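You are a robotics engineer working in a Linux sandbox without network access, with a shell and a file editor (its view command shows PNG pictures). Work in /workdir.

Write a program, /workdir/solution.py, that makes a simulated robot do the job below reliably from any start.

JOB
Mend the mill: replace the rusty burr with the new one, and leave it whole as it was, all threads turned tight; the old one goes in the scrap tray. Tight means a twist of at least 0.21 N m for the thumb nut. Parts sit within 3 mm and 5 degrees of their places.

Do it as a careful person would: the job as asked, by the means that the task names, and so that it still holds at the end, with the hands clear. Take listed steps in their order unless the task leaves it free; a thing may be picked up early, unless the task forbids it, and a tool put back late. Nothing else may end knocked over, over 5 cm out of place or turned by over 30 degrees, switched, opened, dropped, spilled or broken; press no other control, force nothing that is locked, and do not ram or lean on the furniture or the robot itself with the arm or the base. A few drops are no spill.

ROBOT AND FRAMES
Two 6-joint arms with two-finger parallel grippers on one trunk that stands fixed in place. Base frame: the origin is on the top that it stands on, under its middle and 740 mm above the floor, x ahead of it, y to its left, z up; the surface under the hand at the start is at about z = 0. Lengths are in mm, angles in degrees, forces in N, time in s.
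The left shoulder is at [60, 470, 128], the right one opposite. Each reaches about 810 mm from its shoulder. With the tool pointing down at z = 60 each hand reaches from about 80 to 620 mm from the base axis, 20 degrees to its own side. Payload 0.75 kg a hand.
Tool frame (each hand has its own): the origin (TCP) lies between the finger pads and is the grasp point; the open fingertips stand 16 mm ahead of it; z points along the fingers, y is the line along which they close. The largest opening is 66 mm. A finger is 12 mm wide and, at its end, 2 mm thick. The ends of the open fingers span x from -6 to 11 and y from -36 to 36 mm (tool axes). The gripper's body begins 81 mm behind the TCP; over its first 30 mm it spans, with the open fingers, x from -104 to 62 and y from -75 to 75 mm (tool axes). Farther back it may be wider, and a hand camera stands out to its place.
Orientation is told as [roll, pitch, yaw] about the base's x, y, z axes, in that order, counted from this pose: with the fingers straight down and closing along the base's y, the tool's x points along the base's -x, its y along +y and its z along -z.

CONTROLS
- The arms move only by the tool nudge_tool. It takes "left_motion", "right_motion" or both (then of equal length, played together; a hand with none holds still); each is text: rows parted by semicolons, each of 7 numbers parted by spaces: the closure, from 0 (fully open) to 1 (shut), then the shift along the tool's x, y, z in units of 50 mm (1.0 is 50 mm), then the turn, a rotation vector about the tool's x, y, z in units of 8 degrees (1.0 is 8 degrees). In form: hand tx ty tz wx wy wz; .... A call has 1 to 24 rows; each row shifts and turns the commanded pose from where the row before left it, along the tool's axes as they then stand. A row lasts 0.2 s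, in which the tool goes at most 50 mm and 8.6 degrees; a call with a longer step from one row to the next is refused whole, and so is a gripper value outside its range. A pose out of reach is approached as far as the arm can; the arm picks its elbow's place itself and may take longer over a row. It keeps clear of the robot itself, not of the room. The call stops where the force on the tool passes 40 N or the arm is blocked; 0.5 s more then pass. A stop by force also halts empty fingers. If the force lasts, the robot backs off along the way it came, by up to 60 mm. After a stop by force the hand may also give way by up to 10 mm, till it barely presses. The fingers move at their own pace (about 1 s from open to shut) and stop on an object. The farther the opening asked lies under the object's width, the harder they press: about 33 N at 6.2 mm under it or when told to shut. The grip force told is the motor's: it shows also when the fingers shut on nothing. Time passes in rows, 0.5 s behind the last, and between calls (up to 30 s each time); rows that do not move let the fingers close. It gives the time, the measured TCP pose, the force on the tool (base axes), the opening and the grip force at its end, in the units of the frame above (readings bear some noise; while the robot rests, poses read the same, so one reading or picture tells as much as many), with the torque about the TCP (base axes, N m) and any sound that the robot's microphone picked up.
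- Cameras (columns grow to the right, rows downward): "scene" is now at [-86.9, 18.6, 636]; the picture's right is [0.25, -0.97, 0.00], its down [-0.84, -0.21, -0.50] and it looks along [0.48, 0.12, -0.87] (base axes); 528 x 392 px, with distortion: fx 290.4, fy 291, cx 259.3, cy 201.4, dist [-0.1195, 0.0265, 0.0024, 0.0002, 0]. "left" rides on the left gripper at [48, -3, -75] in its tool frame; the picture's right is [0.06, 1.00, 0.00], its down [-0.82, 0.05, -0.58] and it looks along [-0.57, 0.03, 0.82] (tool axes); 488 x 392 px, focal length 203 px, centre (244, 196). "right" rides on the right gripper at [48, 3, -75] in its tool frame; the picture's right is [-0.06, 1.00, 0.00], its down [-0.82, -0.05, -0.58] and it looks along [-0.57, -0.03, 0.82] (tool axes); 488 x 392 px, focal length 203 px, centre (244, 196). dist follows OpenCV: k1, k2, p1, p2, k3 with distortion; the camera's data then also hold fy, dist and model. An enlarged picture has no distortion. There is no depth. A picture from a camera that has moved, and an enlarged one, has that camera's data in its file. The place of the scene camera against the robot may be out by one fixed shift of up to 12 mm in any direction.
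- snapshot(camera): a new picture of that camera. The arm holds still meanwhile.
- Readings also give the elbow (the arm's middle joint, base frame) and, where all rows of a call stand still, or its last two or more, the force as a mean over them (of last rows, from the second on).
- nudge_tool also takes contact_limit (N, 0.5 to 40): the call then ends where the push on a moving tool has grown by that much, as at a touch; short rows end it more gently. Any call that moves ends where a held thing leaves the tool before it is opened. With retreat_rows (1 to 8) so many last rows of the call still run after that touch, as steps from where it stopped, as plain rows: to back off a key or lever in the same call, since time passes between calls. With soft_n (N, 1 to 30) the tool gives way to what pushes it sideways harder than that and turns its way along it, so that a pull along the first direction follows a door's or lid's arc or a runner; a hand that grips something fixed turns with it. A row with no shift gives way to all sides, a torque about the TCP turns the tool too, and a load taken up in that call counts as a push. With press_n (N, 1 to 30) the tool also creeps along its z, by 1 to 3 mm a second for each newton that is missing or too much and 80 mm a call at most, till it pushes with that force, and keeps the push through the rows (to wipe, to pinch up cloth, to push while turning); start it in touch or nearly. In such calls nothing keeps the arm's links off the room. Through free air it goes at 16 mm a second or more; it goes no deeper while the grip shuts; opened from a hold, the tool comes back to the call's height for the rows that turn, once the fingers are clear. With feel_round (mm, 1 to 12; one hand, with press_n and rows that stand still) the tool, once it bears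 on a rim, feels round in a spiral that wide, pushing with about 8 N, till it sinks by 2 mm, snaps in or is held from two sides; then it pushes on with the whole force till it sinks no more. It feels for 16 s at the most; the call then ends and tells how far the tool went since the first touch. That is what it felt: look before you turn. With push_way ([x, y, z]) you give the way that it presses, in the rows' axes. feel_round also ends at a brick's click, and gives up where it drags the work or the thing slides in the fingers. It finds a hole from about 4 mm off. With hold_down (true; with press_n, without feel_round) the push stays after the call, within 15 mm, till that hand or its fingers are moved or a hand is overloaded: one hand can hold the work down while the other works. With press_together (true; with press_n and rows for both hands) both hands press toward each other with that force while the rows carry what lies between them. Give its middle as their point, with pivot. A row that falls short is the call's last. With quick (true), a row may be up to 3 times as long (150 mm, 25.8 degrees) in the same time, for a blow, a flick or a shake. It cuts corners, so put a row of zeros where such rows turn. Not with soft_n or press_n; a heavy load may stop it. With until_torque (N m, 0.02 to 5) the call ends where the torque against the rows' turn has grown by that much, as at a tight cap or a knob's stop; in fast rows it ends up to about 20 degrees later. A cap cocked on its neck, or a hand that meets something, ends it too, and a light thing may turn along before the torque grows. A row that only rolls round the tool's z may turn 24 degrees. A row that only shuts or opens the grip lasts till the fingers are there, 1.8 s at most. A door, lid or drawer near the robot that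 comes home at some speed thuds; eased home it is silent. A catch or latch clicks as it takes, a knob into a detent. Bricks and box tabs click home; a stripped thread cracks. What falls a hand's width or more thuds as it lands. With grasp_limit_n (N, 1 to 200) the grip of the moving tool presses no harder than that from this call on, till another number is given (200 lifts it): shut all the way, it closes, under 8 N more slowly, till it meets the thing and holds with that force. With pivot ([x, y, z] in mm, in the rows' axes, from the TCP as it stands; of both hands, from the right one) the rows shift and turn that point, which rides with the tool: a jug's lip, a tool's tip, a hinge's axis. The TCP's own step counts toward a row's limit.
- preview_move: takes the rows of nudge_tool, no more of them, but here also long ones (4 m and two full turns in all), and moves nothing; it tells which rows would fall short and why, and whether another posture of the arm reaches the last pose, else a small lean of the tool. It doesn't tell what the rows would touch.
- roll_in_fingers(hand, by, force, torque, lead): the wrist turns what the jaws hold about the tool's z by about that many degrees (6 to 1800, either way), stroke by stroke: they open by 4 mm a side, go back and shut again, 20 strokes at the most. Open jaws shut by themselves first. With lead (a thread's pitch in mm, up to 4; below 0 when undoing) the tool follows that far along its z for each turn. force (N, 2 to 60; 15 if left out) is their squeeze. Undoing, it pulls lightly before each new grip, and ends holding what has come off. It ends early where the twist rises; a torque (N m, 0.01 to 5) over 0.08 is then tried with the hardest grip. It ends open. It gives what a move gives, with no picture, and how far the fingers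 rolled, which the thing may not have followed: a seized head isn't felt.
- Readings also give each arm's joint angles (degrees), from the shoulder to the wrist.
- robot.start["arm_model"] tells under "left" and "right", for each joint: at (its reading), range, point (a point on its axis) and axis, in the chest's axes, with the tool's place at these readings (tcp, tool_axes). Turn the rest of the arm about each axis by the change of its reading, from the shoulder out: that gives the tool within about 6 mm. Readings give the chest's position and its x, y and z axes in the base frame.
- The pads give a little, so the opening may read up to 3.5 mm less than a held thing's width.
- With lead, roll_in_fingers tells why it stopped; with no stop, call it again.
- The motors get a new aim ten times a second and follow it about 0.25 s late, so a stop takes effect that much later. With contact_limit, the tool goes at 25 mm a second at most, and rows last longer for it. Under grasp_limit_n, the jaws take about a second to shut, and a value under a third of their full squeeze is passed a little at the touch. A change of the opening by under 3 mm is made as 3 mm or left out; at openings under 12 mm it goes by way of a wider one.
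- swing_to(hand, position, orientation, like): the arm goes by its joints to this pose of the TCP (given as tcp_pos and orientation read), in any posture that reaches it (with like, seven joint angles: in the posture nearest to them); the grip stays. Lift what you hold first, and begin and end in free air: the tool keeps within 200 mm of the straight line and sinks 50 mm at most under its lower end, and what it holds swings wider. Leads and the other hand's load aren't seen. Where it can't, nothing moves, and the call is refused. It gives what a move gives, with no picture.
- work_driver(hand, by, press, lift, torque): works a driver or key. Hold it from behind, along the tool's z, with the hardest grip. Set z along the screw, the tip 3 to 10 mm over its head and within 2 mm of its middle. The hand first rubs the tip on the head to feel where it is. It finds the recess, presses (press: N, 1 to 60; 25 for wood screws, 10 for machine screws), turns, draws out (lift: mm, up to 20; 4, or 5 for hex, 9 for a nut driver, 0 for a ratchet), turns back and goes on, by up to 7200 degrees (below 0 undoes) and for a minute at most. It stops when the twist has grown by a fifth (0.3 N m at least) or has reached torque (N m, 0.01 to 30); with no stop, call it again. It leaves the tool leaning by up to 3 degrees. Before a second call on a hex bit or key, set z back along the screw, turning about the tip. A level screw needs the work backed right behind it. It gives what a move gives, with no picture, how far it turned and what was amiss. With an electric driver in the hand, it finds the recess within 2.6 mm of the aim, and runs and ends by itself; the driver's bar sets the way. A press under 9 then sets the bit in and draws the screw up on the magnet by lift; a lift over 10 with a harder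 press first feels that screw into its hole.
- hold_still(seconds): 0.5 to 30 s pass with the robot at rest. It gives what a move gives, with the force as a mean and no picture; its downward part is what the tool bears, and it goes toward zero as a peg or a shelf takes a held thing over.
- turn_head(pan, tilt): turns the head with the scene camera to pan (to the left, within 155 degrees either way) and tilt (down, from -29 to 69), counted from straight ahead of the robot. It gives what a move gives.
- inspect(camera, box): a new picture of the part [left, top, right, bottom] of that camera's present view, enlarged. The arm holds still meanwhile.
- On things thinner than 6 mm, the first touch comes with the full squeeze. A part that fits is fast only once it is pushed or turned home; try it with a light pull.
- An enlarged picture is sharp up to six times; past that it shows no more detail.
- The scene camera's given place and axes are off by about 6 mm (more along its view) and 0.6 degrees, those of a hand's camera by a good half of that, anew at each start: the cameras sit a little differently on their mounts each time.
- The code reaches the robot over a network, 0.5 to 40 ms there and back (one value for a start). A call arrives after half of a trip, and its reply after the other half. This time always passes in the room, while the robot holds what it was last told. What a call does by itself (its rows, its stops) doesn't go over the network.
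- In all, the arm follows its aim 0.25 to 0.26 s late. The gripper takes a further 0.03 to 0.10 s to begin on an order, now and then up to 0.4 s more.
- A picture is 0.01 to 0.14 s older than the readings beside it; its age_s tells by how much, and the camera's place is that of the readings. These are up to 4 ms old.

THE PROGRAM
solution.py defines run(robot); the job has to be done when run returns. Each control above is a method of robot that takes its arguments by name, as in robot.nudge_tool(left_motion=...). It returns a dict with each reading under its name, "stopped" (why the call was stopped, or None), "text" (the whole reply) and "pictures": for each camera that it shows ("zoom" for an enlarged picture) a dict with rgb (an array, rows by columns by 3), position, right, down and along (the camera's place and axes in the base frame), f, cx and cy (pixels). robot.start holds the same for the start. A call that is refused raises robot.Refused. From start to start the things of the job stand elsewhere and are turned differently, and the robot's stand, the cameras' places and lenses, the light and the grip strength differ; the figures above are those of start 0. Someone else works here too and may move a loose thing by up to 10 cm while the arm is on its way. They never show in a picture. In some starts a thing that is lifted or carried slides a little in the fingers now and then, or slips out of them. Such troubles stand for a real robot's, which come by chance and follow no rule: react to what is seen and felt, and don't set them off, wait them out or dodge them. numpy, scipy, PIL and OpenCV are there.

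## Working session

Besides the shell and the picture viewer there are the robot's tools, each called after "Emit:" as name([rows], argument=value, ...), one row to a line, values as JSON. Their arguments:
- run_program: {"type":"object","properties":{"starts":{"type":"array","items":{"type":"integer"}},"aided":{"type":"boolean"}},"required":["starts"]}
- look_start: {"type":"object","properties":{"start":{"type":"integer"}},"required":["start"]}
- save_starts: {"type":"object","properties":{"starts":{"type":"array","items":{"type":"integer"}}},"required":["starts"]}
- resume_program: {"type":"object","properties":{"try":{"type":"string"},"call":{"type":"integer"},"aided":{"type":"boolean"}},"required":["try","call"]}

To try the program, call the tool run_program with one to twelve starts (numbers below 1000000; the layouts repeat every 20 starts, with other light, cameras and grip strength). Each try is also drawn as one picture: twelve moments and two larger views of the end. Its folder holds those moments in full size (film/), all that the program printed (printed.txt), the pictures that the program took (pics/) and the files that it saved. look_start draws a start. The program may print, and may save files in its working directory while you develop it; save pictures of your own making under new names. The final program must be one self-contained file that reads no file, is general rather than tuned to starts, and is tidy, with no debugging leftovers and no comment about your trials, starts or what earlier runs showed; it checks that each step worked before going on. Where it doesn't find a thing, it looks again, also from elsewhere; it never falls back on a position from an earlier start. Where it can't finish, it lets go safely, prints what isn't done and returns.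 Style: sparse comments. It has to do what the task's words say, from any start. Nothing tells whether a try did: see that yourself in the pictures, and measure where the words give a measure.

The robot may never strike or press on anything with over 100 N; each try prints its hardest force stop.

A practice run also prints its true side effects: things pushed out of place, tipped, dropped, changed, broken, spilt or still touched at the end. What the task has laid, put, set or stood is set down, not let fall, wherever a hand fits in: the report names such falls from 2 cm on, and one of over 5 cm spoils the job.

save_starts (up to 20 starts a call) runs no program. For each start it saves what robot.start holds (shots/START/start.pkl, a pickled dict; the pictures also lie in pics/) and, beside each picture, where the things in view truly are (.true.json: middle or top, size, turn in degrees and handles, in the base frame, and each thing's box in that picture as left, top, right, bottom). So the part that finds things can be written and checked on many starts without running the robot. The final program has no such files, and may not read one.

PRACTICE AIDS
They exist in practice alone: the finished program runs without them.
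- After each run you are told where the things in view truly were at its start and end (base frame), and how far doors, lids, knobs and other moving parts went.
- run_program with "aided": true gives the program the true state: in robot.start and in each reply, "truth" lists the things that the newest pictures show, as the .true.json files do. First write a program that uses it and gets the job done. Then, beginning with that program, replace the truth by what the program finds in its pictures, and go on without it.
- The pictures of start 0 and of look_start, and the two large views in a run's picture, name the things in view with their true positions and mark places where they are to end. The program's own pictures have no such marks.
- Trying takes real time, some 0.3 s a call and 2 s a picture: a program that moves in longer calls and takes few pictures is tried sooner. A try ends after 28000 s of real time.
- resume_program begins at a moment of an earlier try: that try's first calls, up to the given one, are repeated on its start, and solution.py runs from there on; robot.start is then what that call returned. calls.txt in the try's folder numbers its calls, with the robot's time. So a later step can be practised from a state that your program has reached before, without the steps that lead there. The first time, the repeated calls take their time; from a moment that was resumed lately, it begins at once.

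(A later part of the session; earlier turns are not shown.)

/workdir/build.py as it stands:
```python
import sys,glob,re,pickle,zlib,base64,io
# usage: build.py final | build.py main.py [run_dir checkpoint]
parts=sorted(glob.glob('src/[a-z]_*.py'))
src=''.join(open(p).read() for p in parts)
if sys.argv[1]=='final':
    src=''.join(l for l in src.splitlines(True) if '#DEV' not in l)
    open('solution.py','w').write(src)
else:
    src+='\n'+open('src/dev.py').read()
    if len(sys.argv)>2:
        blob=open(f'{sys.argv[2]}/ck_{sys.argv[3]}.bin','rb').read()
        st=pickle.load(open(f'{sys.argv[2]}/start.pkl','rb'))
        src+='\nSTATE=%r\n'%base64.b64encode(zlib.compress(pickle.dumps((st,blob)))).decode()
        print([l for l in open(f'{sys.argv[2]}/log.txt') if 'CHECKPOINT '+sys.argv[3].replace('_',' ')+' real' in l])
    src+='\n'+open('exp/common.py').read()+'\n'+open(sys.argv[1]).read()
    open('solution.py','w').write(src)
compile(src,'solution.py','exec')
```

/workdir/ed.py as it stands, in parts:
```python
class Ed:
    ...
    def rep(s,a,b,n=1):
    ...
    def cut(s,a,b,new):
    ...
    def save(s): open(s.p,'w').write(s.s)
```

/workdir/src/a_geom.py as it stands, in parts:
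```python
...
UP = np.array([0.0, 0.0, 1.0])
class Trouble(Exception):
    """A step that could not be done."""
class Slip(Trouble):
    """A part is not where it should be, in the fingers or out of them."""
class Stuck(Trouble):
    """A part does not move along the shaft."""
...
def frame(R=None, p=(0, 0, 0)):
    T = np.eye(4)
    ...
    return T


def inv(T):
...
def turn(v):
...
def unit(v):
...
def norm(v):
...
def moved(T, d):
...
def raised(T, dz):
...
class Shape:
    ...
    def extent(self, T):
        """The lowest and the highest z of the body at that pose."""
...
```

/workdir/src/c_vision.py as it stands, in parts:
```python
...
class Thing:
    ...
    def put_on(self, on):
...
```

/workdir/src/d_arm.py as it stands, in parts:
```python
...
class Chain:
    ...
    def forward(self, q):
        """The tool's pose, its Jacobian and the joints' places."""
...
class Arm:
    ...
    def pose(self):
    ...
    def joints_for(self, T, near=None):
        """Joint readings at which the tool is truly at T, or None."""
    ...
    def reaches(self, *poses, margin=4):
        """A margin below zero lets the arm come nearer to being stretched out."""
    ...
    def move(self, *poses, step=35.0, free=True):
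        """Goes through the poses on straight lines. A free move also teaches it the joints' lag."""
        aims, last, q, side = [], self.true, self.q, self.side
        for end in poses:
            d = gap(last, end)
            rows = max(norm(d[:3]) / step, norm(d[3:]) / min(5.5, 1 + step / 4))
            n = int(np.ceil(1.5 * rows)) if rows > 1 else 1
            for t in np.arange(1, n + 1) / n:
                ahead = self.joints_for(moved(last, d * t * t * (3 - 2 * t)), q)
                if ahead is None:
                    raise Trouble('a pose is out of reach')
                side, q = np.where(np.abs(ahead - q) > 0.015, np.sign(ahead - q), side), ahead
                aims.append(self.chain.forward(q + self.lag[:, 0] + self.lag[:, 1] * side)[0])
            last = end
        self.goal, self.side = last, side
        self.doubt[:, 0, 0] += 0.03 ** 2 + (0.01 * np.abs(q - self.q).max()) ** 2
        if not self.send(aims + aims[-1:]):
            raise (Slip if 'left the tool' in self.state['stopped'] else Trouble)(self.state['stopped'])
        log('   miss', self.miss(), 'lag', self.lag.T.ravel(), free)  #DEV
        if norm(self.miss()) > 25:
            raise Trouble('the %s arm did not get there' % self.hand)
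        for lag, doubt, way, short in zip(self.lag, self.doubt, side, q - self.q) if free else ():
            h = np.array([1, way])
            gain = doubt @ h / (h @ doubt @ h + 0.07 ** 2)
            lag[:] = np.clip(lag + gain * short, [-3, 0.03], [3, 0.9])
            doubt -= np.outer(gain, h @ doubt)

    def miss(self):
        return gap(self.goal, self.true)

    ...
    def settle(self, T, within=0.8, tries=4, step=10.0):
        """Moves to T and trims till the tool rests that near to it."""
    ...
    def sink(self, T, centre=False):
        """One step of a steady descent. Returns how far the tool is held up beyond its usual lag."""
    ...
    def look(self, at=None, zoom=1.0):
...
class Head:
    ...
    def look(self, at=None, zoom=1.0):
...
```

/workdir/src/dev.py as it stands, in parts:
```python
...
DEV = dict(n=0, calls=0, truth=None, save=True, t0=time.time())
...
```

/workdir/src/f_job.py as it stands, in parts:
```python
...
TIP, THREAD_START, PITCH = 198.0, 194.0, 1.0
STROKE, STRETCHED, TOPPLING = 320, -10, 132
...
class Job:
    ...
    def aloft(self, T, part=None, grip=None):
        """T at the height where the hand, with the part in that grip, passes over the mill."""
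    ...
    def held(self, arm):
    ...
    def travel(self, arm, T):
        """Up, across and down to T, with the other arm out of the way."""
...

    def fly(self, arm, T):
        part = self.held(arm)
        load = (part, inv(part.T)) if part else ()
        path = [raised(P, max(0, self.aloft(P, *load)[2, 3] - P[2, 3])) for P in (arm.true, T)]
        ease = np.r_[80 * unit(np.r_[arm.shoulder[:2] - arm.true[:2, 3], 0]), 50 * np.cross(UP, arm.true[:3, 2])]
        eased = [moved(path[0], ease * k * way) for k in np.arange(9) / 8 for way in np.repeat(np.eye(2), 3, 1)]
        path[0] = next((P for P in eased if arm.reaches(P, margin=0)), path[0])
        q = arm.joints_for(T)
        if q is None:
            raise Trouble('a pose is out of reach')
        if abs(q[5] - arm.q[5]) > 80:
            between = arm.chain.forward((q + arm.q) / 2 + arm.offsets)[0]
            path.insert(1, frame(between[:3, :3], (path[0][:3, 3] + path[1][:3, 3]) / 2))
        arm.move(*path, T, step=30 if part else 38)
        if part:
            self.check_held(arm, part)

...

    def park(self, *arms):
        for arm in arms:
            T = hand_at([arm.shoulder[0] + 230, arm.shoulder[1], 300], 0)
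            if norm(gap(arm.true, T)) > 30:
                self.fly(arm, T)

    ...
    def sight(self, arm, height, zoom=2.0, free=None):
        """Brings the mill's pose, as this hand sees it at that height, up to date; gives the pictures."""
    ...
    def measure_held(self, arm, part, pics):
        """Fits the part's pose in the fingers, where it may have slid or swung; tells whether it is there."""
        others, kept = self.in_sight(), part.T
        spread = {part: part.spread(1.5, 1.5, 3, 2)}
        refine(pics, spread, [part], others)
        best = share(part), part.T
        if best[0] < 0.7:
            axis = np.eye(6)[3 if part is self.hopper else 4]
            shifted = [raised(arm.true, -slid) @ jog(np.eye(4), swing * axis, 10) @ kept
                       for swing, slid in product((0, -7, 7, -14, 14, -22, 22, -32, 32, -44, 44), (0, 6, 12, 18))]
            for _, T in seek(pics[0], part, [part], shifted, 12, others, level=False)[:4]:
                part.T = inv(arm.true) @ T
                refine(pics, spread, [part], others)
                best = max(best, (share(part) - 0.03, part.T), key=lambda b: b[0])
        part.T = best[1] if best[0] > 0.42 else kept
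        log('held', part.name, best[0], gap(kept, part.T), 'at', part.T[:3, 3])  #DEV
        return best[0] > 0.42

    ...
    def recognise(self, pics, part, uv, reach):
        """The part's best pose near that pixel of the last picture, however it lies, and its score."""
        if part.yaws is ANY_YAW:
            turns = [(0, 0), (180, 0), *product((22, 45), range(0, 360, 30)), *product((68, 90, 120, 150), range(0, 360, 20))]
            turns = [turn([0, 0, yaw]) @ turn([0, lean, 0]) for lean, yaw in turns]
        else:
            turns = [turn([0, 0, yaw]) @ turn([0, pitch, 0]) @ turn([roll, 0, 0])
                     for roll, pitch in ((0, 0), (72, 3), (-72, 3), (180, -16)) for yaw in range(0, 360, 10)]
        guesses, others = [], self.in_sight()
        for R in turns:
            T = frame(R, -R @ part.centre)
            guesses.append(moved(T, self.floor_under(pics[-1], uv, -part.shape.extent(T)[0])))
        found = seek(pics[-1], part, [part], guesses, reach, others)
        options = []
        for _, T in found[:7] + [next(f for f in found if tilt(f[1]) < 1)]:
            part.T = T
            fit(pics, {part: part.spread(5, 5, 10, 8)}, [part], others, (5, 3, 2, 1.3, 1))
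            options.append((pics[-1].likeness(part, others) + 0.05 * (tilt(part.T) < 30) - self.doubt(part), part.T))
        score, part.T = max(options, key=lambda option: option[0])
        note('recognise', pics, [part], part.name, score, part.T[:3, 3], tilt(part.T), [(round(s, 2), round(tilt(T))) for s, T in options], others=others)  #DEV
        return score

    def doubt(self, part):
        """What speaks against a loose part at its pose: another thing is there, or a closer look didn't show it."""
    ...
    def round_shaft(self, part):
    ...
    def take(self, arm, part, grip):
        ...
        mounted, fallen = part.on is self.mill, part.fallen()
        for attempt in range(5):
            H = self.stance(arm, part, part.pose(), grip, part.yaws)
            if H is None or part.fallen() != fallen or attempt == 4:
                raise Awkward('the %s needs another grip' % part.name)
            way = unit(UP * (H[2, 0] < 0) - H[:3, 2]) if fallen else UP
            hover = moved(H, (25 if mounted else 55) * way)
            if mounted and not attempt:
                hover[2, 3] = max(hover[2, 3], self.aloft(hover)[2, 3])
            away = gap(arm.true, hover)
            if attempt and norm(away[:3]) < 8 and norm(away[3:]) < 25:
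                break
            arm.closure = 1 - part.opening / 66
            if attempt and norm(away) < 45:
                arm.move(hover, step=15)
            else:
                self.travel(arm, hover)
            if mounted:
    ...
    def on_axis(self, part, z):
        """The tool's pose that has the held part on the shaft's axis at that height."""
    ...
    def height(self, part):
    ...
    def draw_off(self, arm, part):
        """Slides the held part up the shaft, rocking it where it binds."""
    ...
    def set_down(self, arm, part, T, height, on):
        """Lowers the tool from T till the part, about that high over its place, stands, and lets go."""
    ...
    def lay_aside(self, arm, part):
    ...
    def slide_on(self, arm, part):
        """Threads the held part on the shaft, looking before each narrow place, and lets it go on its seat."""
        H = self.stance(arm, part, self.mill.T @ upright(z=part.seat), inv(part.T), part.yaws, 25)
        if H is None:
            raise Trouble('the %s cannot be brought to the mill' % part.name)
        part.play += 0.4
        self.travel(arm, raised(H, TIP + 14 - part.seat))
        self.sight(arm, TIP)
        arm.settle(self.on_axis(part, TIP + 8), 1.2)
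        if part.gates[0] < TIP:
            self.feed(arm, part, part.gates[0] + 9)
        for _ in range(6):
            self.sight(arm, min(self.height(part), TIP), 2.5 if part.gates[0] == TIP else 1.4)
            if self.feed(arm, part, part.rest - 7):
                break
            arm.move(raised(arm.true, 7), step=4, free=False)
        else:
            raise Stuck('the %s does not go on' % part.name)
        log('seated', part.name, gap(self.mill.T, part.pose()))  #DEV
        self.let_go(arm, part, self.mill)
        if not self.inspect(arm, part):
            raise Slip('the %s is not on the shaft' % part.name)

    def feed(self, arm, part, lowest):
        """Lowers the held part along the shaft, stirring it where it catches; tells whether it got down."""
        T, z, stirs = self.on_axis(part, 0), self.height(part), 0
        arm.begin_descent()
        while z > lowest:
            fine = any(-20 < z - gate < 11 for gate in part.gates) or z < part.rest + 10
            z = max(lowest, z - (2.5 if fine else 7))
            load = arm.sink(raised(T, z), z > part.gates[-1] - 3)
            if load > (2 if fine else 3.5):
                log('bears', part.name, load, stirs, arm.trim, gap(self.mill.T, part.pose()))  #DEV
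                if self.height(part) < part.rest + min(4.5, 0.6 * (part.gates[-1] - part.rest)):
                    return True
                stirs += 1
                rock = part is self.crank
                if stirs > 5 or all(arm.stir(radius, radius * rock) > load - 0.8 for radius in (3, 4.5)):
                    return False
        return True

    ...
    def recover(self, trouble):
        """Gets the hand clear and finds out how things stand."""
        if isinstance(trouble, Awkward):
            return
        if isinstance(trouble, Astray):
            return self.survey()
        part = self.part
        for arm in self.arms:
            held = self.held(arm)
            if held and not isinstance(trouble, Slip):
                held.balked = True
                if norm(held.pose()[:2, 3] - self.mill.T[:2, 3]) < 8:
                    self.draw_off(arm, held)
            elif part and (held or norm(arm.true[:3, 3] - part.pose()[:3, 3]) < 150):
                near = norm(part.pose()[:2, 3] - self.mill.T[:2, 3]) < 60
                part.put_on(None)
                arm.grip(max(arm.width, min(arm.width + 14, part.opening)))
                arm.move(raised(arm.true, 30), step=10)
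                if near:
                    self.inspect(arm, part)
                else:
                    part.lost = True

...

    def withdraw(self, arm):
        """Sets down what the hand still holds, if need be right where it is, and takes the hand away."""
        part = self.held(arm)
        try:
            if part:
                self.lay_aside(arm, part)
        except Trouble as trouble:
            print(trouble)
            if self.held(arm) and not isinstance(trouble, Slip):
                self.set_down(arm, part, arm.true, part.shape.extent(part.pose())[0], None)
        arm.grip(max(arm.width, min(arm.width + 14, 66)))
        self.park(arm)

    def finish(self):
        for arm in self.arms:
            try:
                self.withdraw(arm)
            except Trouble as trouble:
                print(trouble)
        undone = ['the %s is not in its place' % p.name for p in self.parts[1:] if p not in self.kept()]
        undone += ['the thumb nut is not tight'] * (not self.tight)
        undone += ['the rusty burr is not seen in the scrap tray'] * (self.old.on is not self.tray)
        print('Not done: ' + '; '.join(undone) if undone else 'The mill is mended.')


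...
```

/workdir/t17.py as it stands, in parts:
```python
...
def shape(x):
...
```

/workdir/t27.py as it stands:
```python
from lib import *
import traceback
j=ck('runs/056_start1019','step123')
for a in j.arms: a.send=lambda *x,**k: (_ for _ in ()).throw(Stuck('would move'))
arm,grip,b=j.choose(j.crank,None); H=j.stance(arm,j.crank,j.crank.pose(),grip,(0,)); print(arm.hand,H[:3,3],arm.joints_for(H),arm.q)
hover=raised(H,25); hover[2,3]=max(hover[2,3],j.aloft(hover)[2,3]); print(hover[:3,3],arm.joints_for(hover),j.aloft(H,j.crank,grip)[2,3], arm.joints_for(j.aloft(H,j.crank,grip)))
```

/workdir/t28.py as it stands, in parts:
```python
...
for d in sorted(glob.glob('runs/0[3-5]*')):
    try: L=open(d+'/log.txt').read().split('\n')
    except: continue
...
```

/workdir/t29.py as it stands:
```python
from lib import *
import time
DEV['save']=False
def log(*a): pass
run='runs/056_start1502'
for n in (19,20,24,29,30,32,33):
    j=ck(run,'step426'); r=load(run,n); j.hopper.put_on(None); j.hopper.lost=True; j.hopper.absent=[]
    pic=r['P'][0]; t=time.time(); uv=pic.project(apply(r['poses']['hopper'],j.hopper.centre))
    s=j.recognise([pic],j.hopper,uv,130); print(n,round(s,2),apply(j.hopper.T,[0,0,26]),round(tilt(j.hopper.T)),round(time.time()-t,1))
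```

View /workdir/pics/m.png

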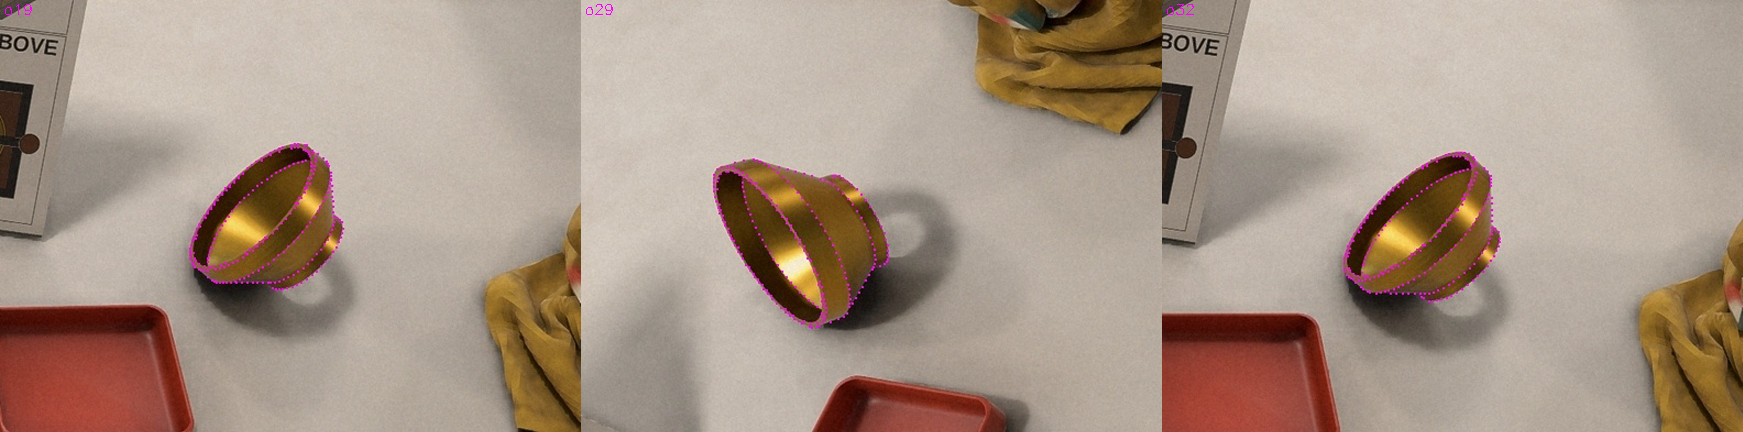

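```bash
cd /workdir && cat ed.py && cat > e1.py <<'E'
from ed import Ed
e=Ed('f_job.py')
e.cut("    def fly(self, arm, T):","    def park(self, *arms):",'''    def overhead(self, arm, T, margin=STRETCHED):
        """Where a flight to or from T is level: higher for a load, which may droop, and nearer if the arm needs it."""
        part = self.held(arm)
        rise = self.aloft(T, *((part, inv(part.T)) if part else ()))[2, 3] - T[2, 3]
        high, level = [raised(T, max(0, rise + more)) for more in (24, 16, 8) if part], raised(T, max(0, rise))
        ease = np.r_[80 * unit(np.r_[arm.shoulder[:2] - T[:2, 3], 0]), 50 * np.cross(UP, T[:3, 2])]
        eased = [moved(level, ease * k * way) for k in np.arange(17) / 16 for way in np.repeat(np.eye(2), 3, 1)]
        options = [(P, 0) for P in high] + [(P, margin) for P in eased]
        return next((P for P, margin in options if arm.reaches(P, margin=margin)), level)

    def fly(self, arm, T):
        part, q = self.held(arm), arm.joints_for(T)
        if q is None:
            raise Trouble('a pose is out of reach')
        path = [self.overhead(arm, arm.true, 0), self.overhead(arm, T)]
        if abs(q[5] - arm.q[5]) > 80:
            between = arm.chain.forward((q + arm.q) / 2 + arm.offsets)[0]
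            path.insert(1, frame(between[:3, :3], (path[0][:3, 3] + path[1][:3, 3]) / 2))
        arm.move(*path, T, step=30 if part else 38)
        if part:
            self.check_held(arm, part)

    def check_held(self, arm, part):
        """A thin wall leaves too small an opening to tell by, and swings in the fingers, so that is looked at."""
        seen = part.width < 6 and self.measure_held(arm, part, [arm.look()])
        if arm.width < 1.5 and not seen:
            raise Slip('the %s is not in the fingers' % part.name)

''')
e.rep("""                hover[2, 3] = max(hover[2, 3], self.aloft(hover)[2, 3])
""","""                hover = self.overhead(arm, hover)
""")
e.rep("""            turns = [(0, 0), (180, 0), *product((22, 45), range(0, 360, 30)), *product((68, 90, 120, 150), range(0, 360, 20))]
            turns = [turn([0, 0, yaw]) @ turn([0, lean, 0]) for lean, yaw in turns]
""","""            steps = {0: 360, 22: 30, 45: 30, 60: 10, 90: 20, 120: 20, 150: 20, 180: 360}
            turns = [turn([0, 0, yaw]) @ turn([0, lean, 0]) for lean in steps for yaw in range(0, 360, steps[lean])]
""")
e.rep("""        self.travel(arm, raised(H, TIP + 14 - part.seat))
        self.sight(arm, TIP)
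        arm.settle(self.on_axis(part, TIP + 8), 1.2)
        if part.gates[0] < TIP:
""","""        self.travel(arm, self.overhead(arm, raised(H, TIP + 14 - part.seat)))
        self.sight(arm, TIP)
        arm.settle(self.on_axis(part, TIP + 8), 1.2)
        if part.gates[0] < TIP:
            self.sight(arm, TIP)
""")
e.rep("""        T, z, stirs = self.on_axis(part, 0), self.height(part), 0
""","""        T, z, stirs, width = self.on_axis(part, 0), self.height(part), 0, arm.width
""")
e.rep("""            load = arm.sink(raised(T, z), z > part.gates[-1] - 3)
""","""            load = arm.sink(raised(T, z), z > part.gates[-1] - 3)
            if arm.width > width + 1.3 or norm(arm.miss()[:2]) > 6:
                log('levers', part.name, arm.width, width, arm.miss())  #DEV
                return False
""")
e.rep("""                if norm(held.pose()[:2, 3] - self.mill.T[:2, 3]) < 8:
                    self.draw_off(arm, held)
""","""                if norm(held.pose()[:2, 3] - self.mill.T[:2, 3]) < 8 or self.round_shaft(held):
                    self.draw_off(arm, held)
""")
e.cut("    def withdraw(self, arm):","        undone = [",'''    def lay_down(self, arm):
        if self.held(arm):
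            self.lay_aside(arm, self.held(arm))

    def lower(self, arm):
        part = self.held(arm)
        if part and arm.width > 1.5:
            self.set_down(arm, part, arm.true, part.shape.extent(part.pose())[0], None)

    def release(self, arm):
        if self.held(arm):
            self.held(arm).put_on(None)
        arm.grip(min(arm.width + 14, 66))

    def finish(self):
        """Sets down what a hand still holds, if need be right where it is, and takes the hands away."""
        for arm, action in product(self.arms, (self.lay_down, self.lower, self.release, self.park)):
            try:
                action(arm)
            except Trouble as trouble:
                print(trouble)
''')
e.save()
e=Ed('d_arm.py')
e.rep("""        if norm(self.miss()) > 25:
            raise Trouble('the %s arm did not get there' % self.hand)
""","""        if norm(self.miss()) > 19:
            self.doubt[:, 0, 0] += 0.5 ** 2
            raise Stuck('the %s arm did not get there' % self.hand)
""")
e.rep("""            doubt -= np.outer(gain, h @ doubt)
""","""            doubt -= np.outer(gain, h @ doubt)
        if norm(self.miss()) > 9:
            self.doubt[:, 0, 0] += 0.5 ** 2
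""")
e.save()
E
python3 e1.py; grep -n "class Trouble" -A22 src/a_geom.py; python3 t29.py | grep -v NOTE; python3 t27.py
```

```text
class Ed:
    def __init__(s,p): s.p='/workdir/src/'+p; s.s=open(s.p).read()
    def rep(s,a,b,n=1):
        assert s.s.count(a)==n,(a,s.s.count(a)); s.s=s.s.replace(a,b)
    def cut(s,a,b,new):
        "replace from a (incl.) up to b (excl.)"
        assert s.s.count(a)==1,(a,s.s.count(a)); i=s.s.index(a); k=s.s.index(b,i+1); s.s=s.s[:i]+new+s.s[k:]
    def save(s): open(s.p,'w').write(s.s)
13:class Trouble(Exception):
14-    """A step that could not be done."""
15-
16-
17-class Slip(Trouble):
18-    """A part is not where it should be, in the fingers or out of them."""
19-
20-
21-class Stuck(Trouble):
22-    """A part does not move along the shaft."""
23-
24-
25-class Awkward(Trouble):
26-    """A part needs another grip than the one that was chosen."""
27-
28-
29-class Astray(Trouble):
30-    """The mill or the tray has been moved."""
31-
32-
33-# ---------------------------------------------------------------- geometry (mm, degrees)
34-
35-def frame(R=None, p=(0, 0, 0)):
19 0.75 [ 415.85 -325.2    41.94] 61 2.1
20 0.75 [ 415.73 -325.15   42.07] 61 2.2
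24 0.74 [ 418.21 -324.77   44.72] 61 2.3
29 0.75 [ 420.5  -325.21   45.82] 61 2.6
30 0.74 [ 420.55 -325.19   45.76] 61 2.2
32 0.75 [ 416.43 -325.45   42.06] 61 2.5
33 0.75 [ 416.07 -325.29   42.44] 61 2.5
left [299.34  16.59 194.63] [-64.53  37.79  39.72   3.01 104.35  36.49] [-87.64   8.16 112.71   0.54  56.21 -49.12]
[299.34  16.59 240.68] None 233.4217764041158 [-64.53  46.28  15.94   3.35 119.61  37.36]
```

```bash
cd /workdir && sed -i "s/raise Stuck('the %s arm did not get there'/raise Trouble('the %s arm did not get there'/" src/d_arm.py && grep "\] held " runs/0[45]*/log.txt | sed 's/\s\+/ /g; s/\[ /[/g; s/runs\///; s/\/log.txt//' | awk '{for(i=1;i<=NF;i++) if ($i ~ /^0\.[0-9][0-9]$/) { if ($i<0.58) print; break } }' | cut -c1-130
```

```text
044_start1014:[372] held hopper 0.36 [0. 0. 0. -0. 0. 0.] at [2.74 50.5 52.42]
044_start1014:[400] held hopper 0.57 [-0.2 0.15 -1.02 -0.43 -0.2 0. ] at [3.33 50.52 52.1 ]
044_start1014:[414] held hopper 0.56 [-0.15 0.15 0.47 -0.01 -0.17 0. ] at [3.18 50.67 52.57]
044_start1019:[393] held hopper 0.25 [0. 0. 0. -0. 0. 0.] at [2.21 50.5 51.27]
044_start1019:[397] held hopper 0.31 [0. 0. 0. -0. 0. 0.] at [2.21 50.5 51.27]
044_start1019:[419] held hopper 0.37 [0. 0. 0. 0. 0. -0.] at [2.78 50.5 52.02]
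044_start1019:[442] held hopper 0.41 [0. 0. 0. -0. -0. 0.] at [3.33 50.5 52.39]
044_start1035:[344] held hopper 0.11 [0. 0. 0. 0. 0. 0.] at [2.42 50.5 52.63]
044_start1036:[368] held hopper 0.45 [0.73 -3.05 8.69 4.36 -0.6 0.38] at [2.65 47.45 60.38]
044_start1048:[367] held hopper 0.40 [0. 0. 0. 0. 0. 0.] at [3.68 50.5 52.54]
046_start24:[392] held crank 0.57 [-0.87 -0.89 0.42 -2.01 -3.09 -1.05] at [-22.49 -83.19 14.91]
051_start24:[164] held crank 0.51 [1.4 -1.17 -1.46 1.47 1.28 0.61] at [-20.95 81.13 14.12]
056_start1502:[437] held hopper 0.45 [6.39 -5.72 5.2 7.09 4.4 -1.05] at [9.83 44.78 57.45]
056_start1502:[457] held hopper 0.33 [0. 0. 0. 0. 0. 0.] at [9.83 44.78 57.45]
```

```bash
cd /workdir && cat > e1.py <<'E'
from ed import Ed
e=Ed('f_job.py')
e.rep("best[0] > 0.42","best[0] > 0.48",2)
e.save()
E
python3 e1.py; python3 build.py exp/main.py; cat exp/main.py; cat U.sh
```

```text
_run=run
def run(robot):
    if 'STATE' in globals():
        j=restore(robot); j.mend(); j.finish()
    else: _run(Spy(robot))
#!/bin/bash
# short log without noise
d=${1:-$(./L.sh)}; grep -v '    \. \|   miss \|CHECKP\|leaflet\|NOTE [0-9]* mill \|learn\|mount' $d/log.txt | awk '/TROUBLE/{t=1;print;next} t&&/TRUTH/{next} {t=0;print}' | sed 's/\s\+/ /g; s/\[ /[/g; s/ \]/]/g; s/ mill \[.*//; s/\[(0.*//' | cut -c1-${2:-130}
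```

Emit:
run_program(starts=[1019,1502,1510,1511,1512,1513], aided=true)

```text
start 1019: the program ran to its end; ended at 949 s after 647 calls; force stops 0; side effects: none; picture: runs/057_start1019/film.png
truly, at the start (base frame, mm): coffee mill middle [296.0, 18.0, 99.0], turned -102.0 degrees; new burr middle [304.0, 273.0, 20.0], turned -163.0 degrees; ring burr middle [296.0, 18.0, 110.0], turned -102.0 degrees; bean hopper middle [296.0, 18.0, 145.0], turned -102.0 degrees; mill crank middle [287.0, -23.0, 196.0], turned -102.0 degrees; thumb nut middle [296.0, 18.0, 196.0], turned -102.0 degrees; rusty burr middle [296.0, 18.0, 111.0], turned -102.0 degrees; mill scrap top [336.0, -166.0, 4.0], turned -91.0 degrees; scrap tray middle [336.0, -166.0, 12.0], turned -91.0 degrees; spare part board middle [301.0, 213.0, 5.0], turned -71.0 degrees; coffee mill leaflet middle [535.0, -73.0, 133.0], turned -96.0 degrees
truly, at the end (base frame, mm): coffee mill middle [295.0, 18.0, 99.0], turned -102.0 degrees; new burr middle [295.0, 18.0, 111.0], turned 26.0 degrees; ring burr middle [295.0, 19.0, 110.0], turned -102.0 degrees; bean hopper middle [294.0, 19.0, 145.0], turned 148.0 degrees; mill crank middle [286.0, -23.0, 196.0], turned -103.0 degrees; thumb nut middle [295.0, 18.0, 196.0], turned 72.0 degrees; rusty burr middle [336.0, -165.0, 18.0], turned -170.0 degrees; mill scrap top [336.0, -166.0, 4.0], turned -91.0 degrees; small yellow t-shirt middle [348.0, -561.0, 32.0], its own corners (two of the hem, then the upper outer ends) [[269.0, -565.0, 1.0], [341.0, -557.0, 1.0], [397.0, -659.0, 1.0], [293.0, -484.0, 1.0]], the middle of its top edge [432.0, -583.0, 5.0], 21% lying open; spare part board middle [301.0, 213.0, 5.0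], turned -71.0 degrees; scrap tray middle [336.0, -166.0, 12.0], turned -91.0 degrees
the new burr is not where it was
the hopper is not where it was
the left arm did not get there
The mill is mended.

start 1502: the program ran to its end; ended at 891 s after 583 calls; force stops 0; side effects: none; picture: runs/057_start1502/film.png
truly, at the start (base frame, mm): coffee mill middle [195.0, -5.0, 99.0], turned -64.0 degrees; new burr middle [351.0, 196.0, 20.0], turned -45.0 degrees; ring burr middle [195.0, -5.0, 110.0], turned -64.0 degrees; bean hopper middle [195.0, -5.0, 145.0], turned -64.0 degrees; mill crank middle [214.0, -43.0, 196.0], turned -64.0 degrees; thumb nut middle [195.0, -5.0, 196.0], turned -64.0 degrees; rusty burr middle [195.0, -5.0, 111.0], turned -64.0 degrees; mill scrap top [315.0, -190.0, 4.0], turned -90.0 degrees; scrap tray middle [315.0, -190.0, 12.0], turned -90.0 degrees; spare part board middle [294.0, 220.0, 5.0], turned -90.0 degrees; coffee mill leaflet middle [577.0, 3.0, 133.0], turned -102.0 degrees
truly, at the end (base frame, mm): coffee mill middle [195.0, -4.0, 99.0], turned -65.0 degrees; new burr middle [195.0, -4.0, 111.0], turned -108.0 degrees; ring burr middle [195.0, -4.0, 110.0], turned 28.0 degrees; bean hopper middle [195.0, -5.0, 145.0], turned -60.0 degrees; mill crank middle [212.0, -43.0, 196.0], turned -66.0 degrees; thumb nut middle [195.0, -4.0, 196.0], turned -175.0 degrees; rusty burr middle [315.0, -190.0, 18.0], turned -142.0 degrees; mill scrap top [315.0, -193.0, 4.0], turned -90.0 degrees; small yellow t-shirt middle [348.0, -561.0, 32.0], its own corners (two of the hem, then the upper outer ends) [[269.0, -565.0, 1.0], [341.0, -557.0, 1.0], [397.0, -659.0, 1.0], [293.0, -484.0, 1.0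]], the middle of its top edge [432.0, -583.0, 5.0], 21% lying open; spare part board middle [294.0, 221.0, 5.0], turned -90.0 degrees; scrap tray middle [315.0, -193.0, 12.0], turned -90.0 degrees
stopped in row 24 (right hand): the held thing left the tool; the commanded pose is now the measured one
The mill is mended.

start 1510: the program ran to its end; ended at 893 s after 597 calls; force stops 0; side effects: none; picture: runs/057_start1510/film.png
truly, at the start (base frame, mm): coffee mill middle [180.0, 54.0, 99.0], turned -61.0 degrees; new burr middle [306.0, 306.0, 23.0], turned -23.0 degrees; ring burr middle [180.0, 54.0, 110.0], turned -61.0 degrees; bean hopper middle [180.0, 54.0, 145.0], turned -61.0 degrees; mill crank middle [200.0, 17.0, 196.0], turned -61.0 degrees; thumb nut middle [180.0, 54.0, 196.0], turned -61.0 degrees; rusty burr middle [180.0, 54.0, 111.0], turned -61.0 degrees; mill scrap top [331.0, -135.0, 4.0], turned -88.0 degrees; small yellow t-shirt middle [348.0, -511.0, 32.0], its own corners (two of the hem, then the upper outer ends) [[269.0, -515.0, 1.0], [341.0, -507.0, 1.0], [397.0, -609.0, 1.0], [293.0, -434.0, 1.0]], the middle of its top edge [432.0, -534.0, 5.0], 21% lying open; spare part board middle [297.0, 264.0, 5.0], turned -85.0 degrees; coffee mill leaflet middle [550.0, 47.0, 133.0], turned -78.0 degrees; scrap tray middle [331.0, -135.0, 12.0], turned -88.0 degrees
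truly, at the end (base frame, mm): coffee mill middle [180.0, 54.0, 99.0], turned -61.0 degrees; new burr middle [180.0, 54.0, 111.0], turned -83.0 degrees; ring burr middle [181.0, 54.0, 110.0], turned 85.0 degrees; bean hopper middle [181.0, 54.0, 145.0], turned -68.0 degrees; mill crank middle [200.0, 17.0, 196.0], turned -62.0 degrees; thumb nut middle [180.0, 54.0, 196.0], turned 154.0 degrees; rusty burr middle [331.0, -134.0, 18.0], turned -71.0 degrees; mill scrap top [331.0, -135.0, 4.0], turned -88.0 degrees; small yellow t-shirt middle [348.0, -511.0, 32.0], its own corners (two of the hem, then the upper outer ends) [[269.0, -515.0, 1.0], [341.0, -507.0, 1.0], [397.0, -609.0, 1.0], [293.0, -434.0, 1.0]], the middle of its top edge [432.0, -534.0, 5.0], 21% lying open; spare part board middle [298.0, 267.0, 5.0], turned -85.0 degrees
the ring burr is not where it was
The mill is mended.

start 1511: the program ran to its end; ended at 926 s after 601 calls; force stops 0; side effects: none; picture: runs/057_start1511/film.png
truly, at the start (base frame, mm): coffee mill middle [237.0, -22.0, 99.0], turned -74.0 degrees; new burr middle [320.0, 131.0, 23.0], turned 164.0 degrees; ring burr middle [237.0, -22.0, 110.0], turned -74.0 degrees; bean hopper middle [237.0, -22.0, 145.0], turned -74.0 degrees; mill crank middle [249.0, -63.0, 196.0], turned -74.0 degrees; thumb nut middle [237.0, -22.0, 196.0], turned -74.0 degrees; rusty burr middle [237.0, -22.0, 111.0], turned -74.0 degrees; mill scrap top [309.0, -221.0, 4.0], turned -94.0 degrees; scrap tray middle [309.0, -221.0, 12.0], turned -94.0 degrees; coffee mill leaflet middle [529.0, 73.0, 133.0], turned -101.0 degrees; spare part board middle [295.0, 170.0, 5.0], turned -90.0 degrees
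truly, at the end (base frame, mm): coffee mill middle [238.0, -22.0, 99.0], turned -75.0 degrees; new burr middle [238.0, -22.0, 111.0], turned 124.0 degrees; ring burr middle [238.0, -23.0, 110.0], turned -79.0 degrees; bean hopper middle [238.0, -23.0, 145.0], turned -82.0 degrees; mill crank middle [249.0, -63.0, 196.0], turned -75.0 degrees; thumb nut middle [238.0, -22.0, 196.0], turned -175.0 degrees; rusty burr middle [307.0, -221.0, 18.0], turned -146.0 degrees; mill scrap top [309.0, -220.0, 4.0], turned -94.0 degrees; small yellow t-shirt middle [348.0, -611.0, 32.0], its own corners (two of the hem, then the upper outer ends) [[269.0, -615.0, 1.0], [341.0, -607.0, 1.0], [397.0, -709.0, 1.0], [294.0, -534.0, 1.0]], the middle of its top edge [432.0, -633.0, 5.0], 21% lying open; scrap tray middle [309.0, -220.0, 12.0], turned -94.0 degrees; spare part board middle [295.0, 170.0, 5.0], turned -90.0 degrees
the crank is not where it was
stopped in row 6 (right hand): the held thing left the tool; the commanded pose is now the measured one
stopped in row 6 (right hand): the held thing left the tool; the commanded pose is now the measured one
the right arm did not get there
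The mill is mended.

start 1512: the program ran to its end; ended at 878 s after 556 calls; force stops 0; side effects: none; picture: runs/057_start1512/film.png
truly, at the start (base frame, mm): coffee mill middle [276.0, -26.0, 99.0], turned -92.0 degrees; new burr middle [341.0, 279.0, 20.0], turned 133.0 degrees; ring burr middle [276.0, -26.0, 110.0], turned -92.0 degrees; bean hopper middle [276.0, -26.0, 145.0], turned -92.0 degrees; mill crank middle [275.0, -69.0, 196.0], turned -92.0 degrees; thumb nut middle [276.0, -26.0, 196.0], turned -92.0 degrees; rusty burr middle [276.0, -26.0, 111.0], turned -92.0 degrees; mill scrap top [323.0, -183.0, 4.0], turned -91.0 degrees; scrap tray middle [323.0, -183.0, 12.0], turned -91.0 degrees; coffee mill leaflet middle [542.0, -29.0, 133.0], turned -76.0 degrees; spare part board middle [302.0, 232.0, 5.0], turned -103.0 degrees
truly, at the end (base frame, mm): coffee mill middle [276.0, -26.0, 99.0], turned -92.0 degrees; new burr middle [275.0, -26.0, 111.0], turned -21.0 degrees; ring burr middle [275.0, -26.0, 110.0], turned -129.0 degrees; bean hopper middle [275.0, -27.0, 145.0], turned -88.0 degrees; mill crank middle [274.0, -68.0, 196.0], turned -92.0 degrees; thumb nut middle [276.0, -26.0, 196.0], turned 105.0 degrees; rusty burr middle [322.0, -182.0, 18.0], turned -162.0 degrees; mill scrap top [323.0, -183.0, 4.0], turned -91.0 degrees; small yellow t-shirt middle [348.0, -561.0, 32.0], its own corners (two of the hem, then the upper outer ends) [[269.0, -565.0, 1.0], [341.0, -557.0, 1.0], [397.0, -659.0, 1.0], [293.0, -484.0, 1.0]], the middle of its top edge [432.0, -583.0, 5.0], 21% lying open; spare part board middle [302.0, 232.0, 5.0], turned -103.0 degrees; scrap tray middle [323.0, -183.0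, 12.0], turned -91.0 degrees
The mill is mended.

start 1513: the program ran to its end; ended at 1035 s after 691 calls; force stops 0; side effects: none; picture: runs/057_start1513/film.png
truly, at the start (base frame, mm): coffee mill middle [238.0, 91.0, 99.0], turned -99.0 degrees; new burr middle [341.0, 355.0, 23.0], turned 172.0 degrees; ring burr middle [238.0, 91.0, 110.0], turned -99.0 degrees; bean hopper middle [238.0, 91.0, 145.0], turned -99.0 degrees; mill crank middle [232.0, 49.0, 196.0], turned -99.0 degrees; thumb nut middle [238.0, 91.0, 196.0], turned -99.0 degrees; rusty burr middle [238.0, 91.0, 111.0], turned -99.0 degrees; mill scrap top [301.0, -83.0, 4.0], turned -82.0 degrees; small yellow t-shirt middle [348.0, -461.0, 32.0], its own corners (two of the hem, then the upper outer ends) [[269.0, -465.0, 1.0], [341.0, -457.0, 1.0], [397.0, -559.0, 1.0], [293.0, -384.0, 1.0]], the middle of its top edge [432.0, -484.0, 5.0], 21% lying open; coffee mill leaflet middle [543.0, 171.0, 133.0], turned -88.0 degrees; spare part board middle [298.0, 325.0, 5.0], turned -90.0 degrees; scrap tray middle [301.0, -83.0, 12.0], turned -82.0 degrees
truly, at the end (base frame, mm): coffee mill middle [238.0, 91.0, 99.0], turned -99.0 degrees; new burr middle [238.0, 91.0, 111.0], turned 146.0 degrees; ring burr middle [237.0, 91.0, 110.0], turned -104.0 degrees; bean hopper middle [237.0, 90.0, 145.0], turned -102.0 degrees; mill crank middle [231.0, 49.0, 196.0], turned -99.0 degrees; thumb nut middle [238.0, 91.0, 196.0], turned 54.0 degrees; rusty burr middle [299.0, -83.0, 18.0], turned -2.0 degrees; mill scrap top [301.0, -83.0, 4.0], turned -82.0 degrees; small yellow t-shirt middle [348.0, -461.0, 32.0], its own corners (two of the hem, then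 the upper outer ends) [[269.0, -465.0, 1.0], [341.0, -457.0, 1.0], [397.0, -559.0, 1.0], [293.0, -384.0, 1.0]], the middle of its top edge [432.0, -484.0, 5.0], 21% lying open; spare part board middle [298.0, 325.0, 5.0], turned -89.0 degrees; coffee mill leaflet middle [543.0, 171.0, 133.0], turned -88.0 degrees
stopped in row 5 (left hand): the held thing left the tool; the commanded pose is now the measured one
stopped in row 6 (left hand): the held thing left the tool; the commanded pose is now the measured one
The mill is mended.
```

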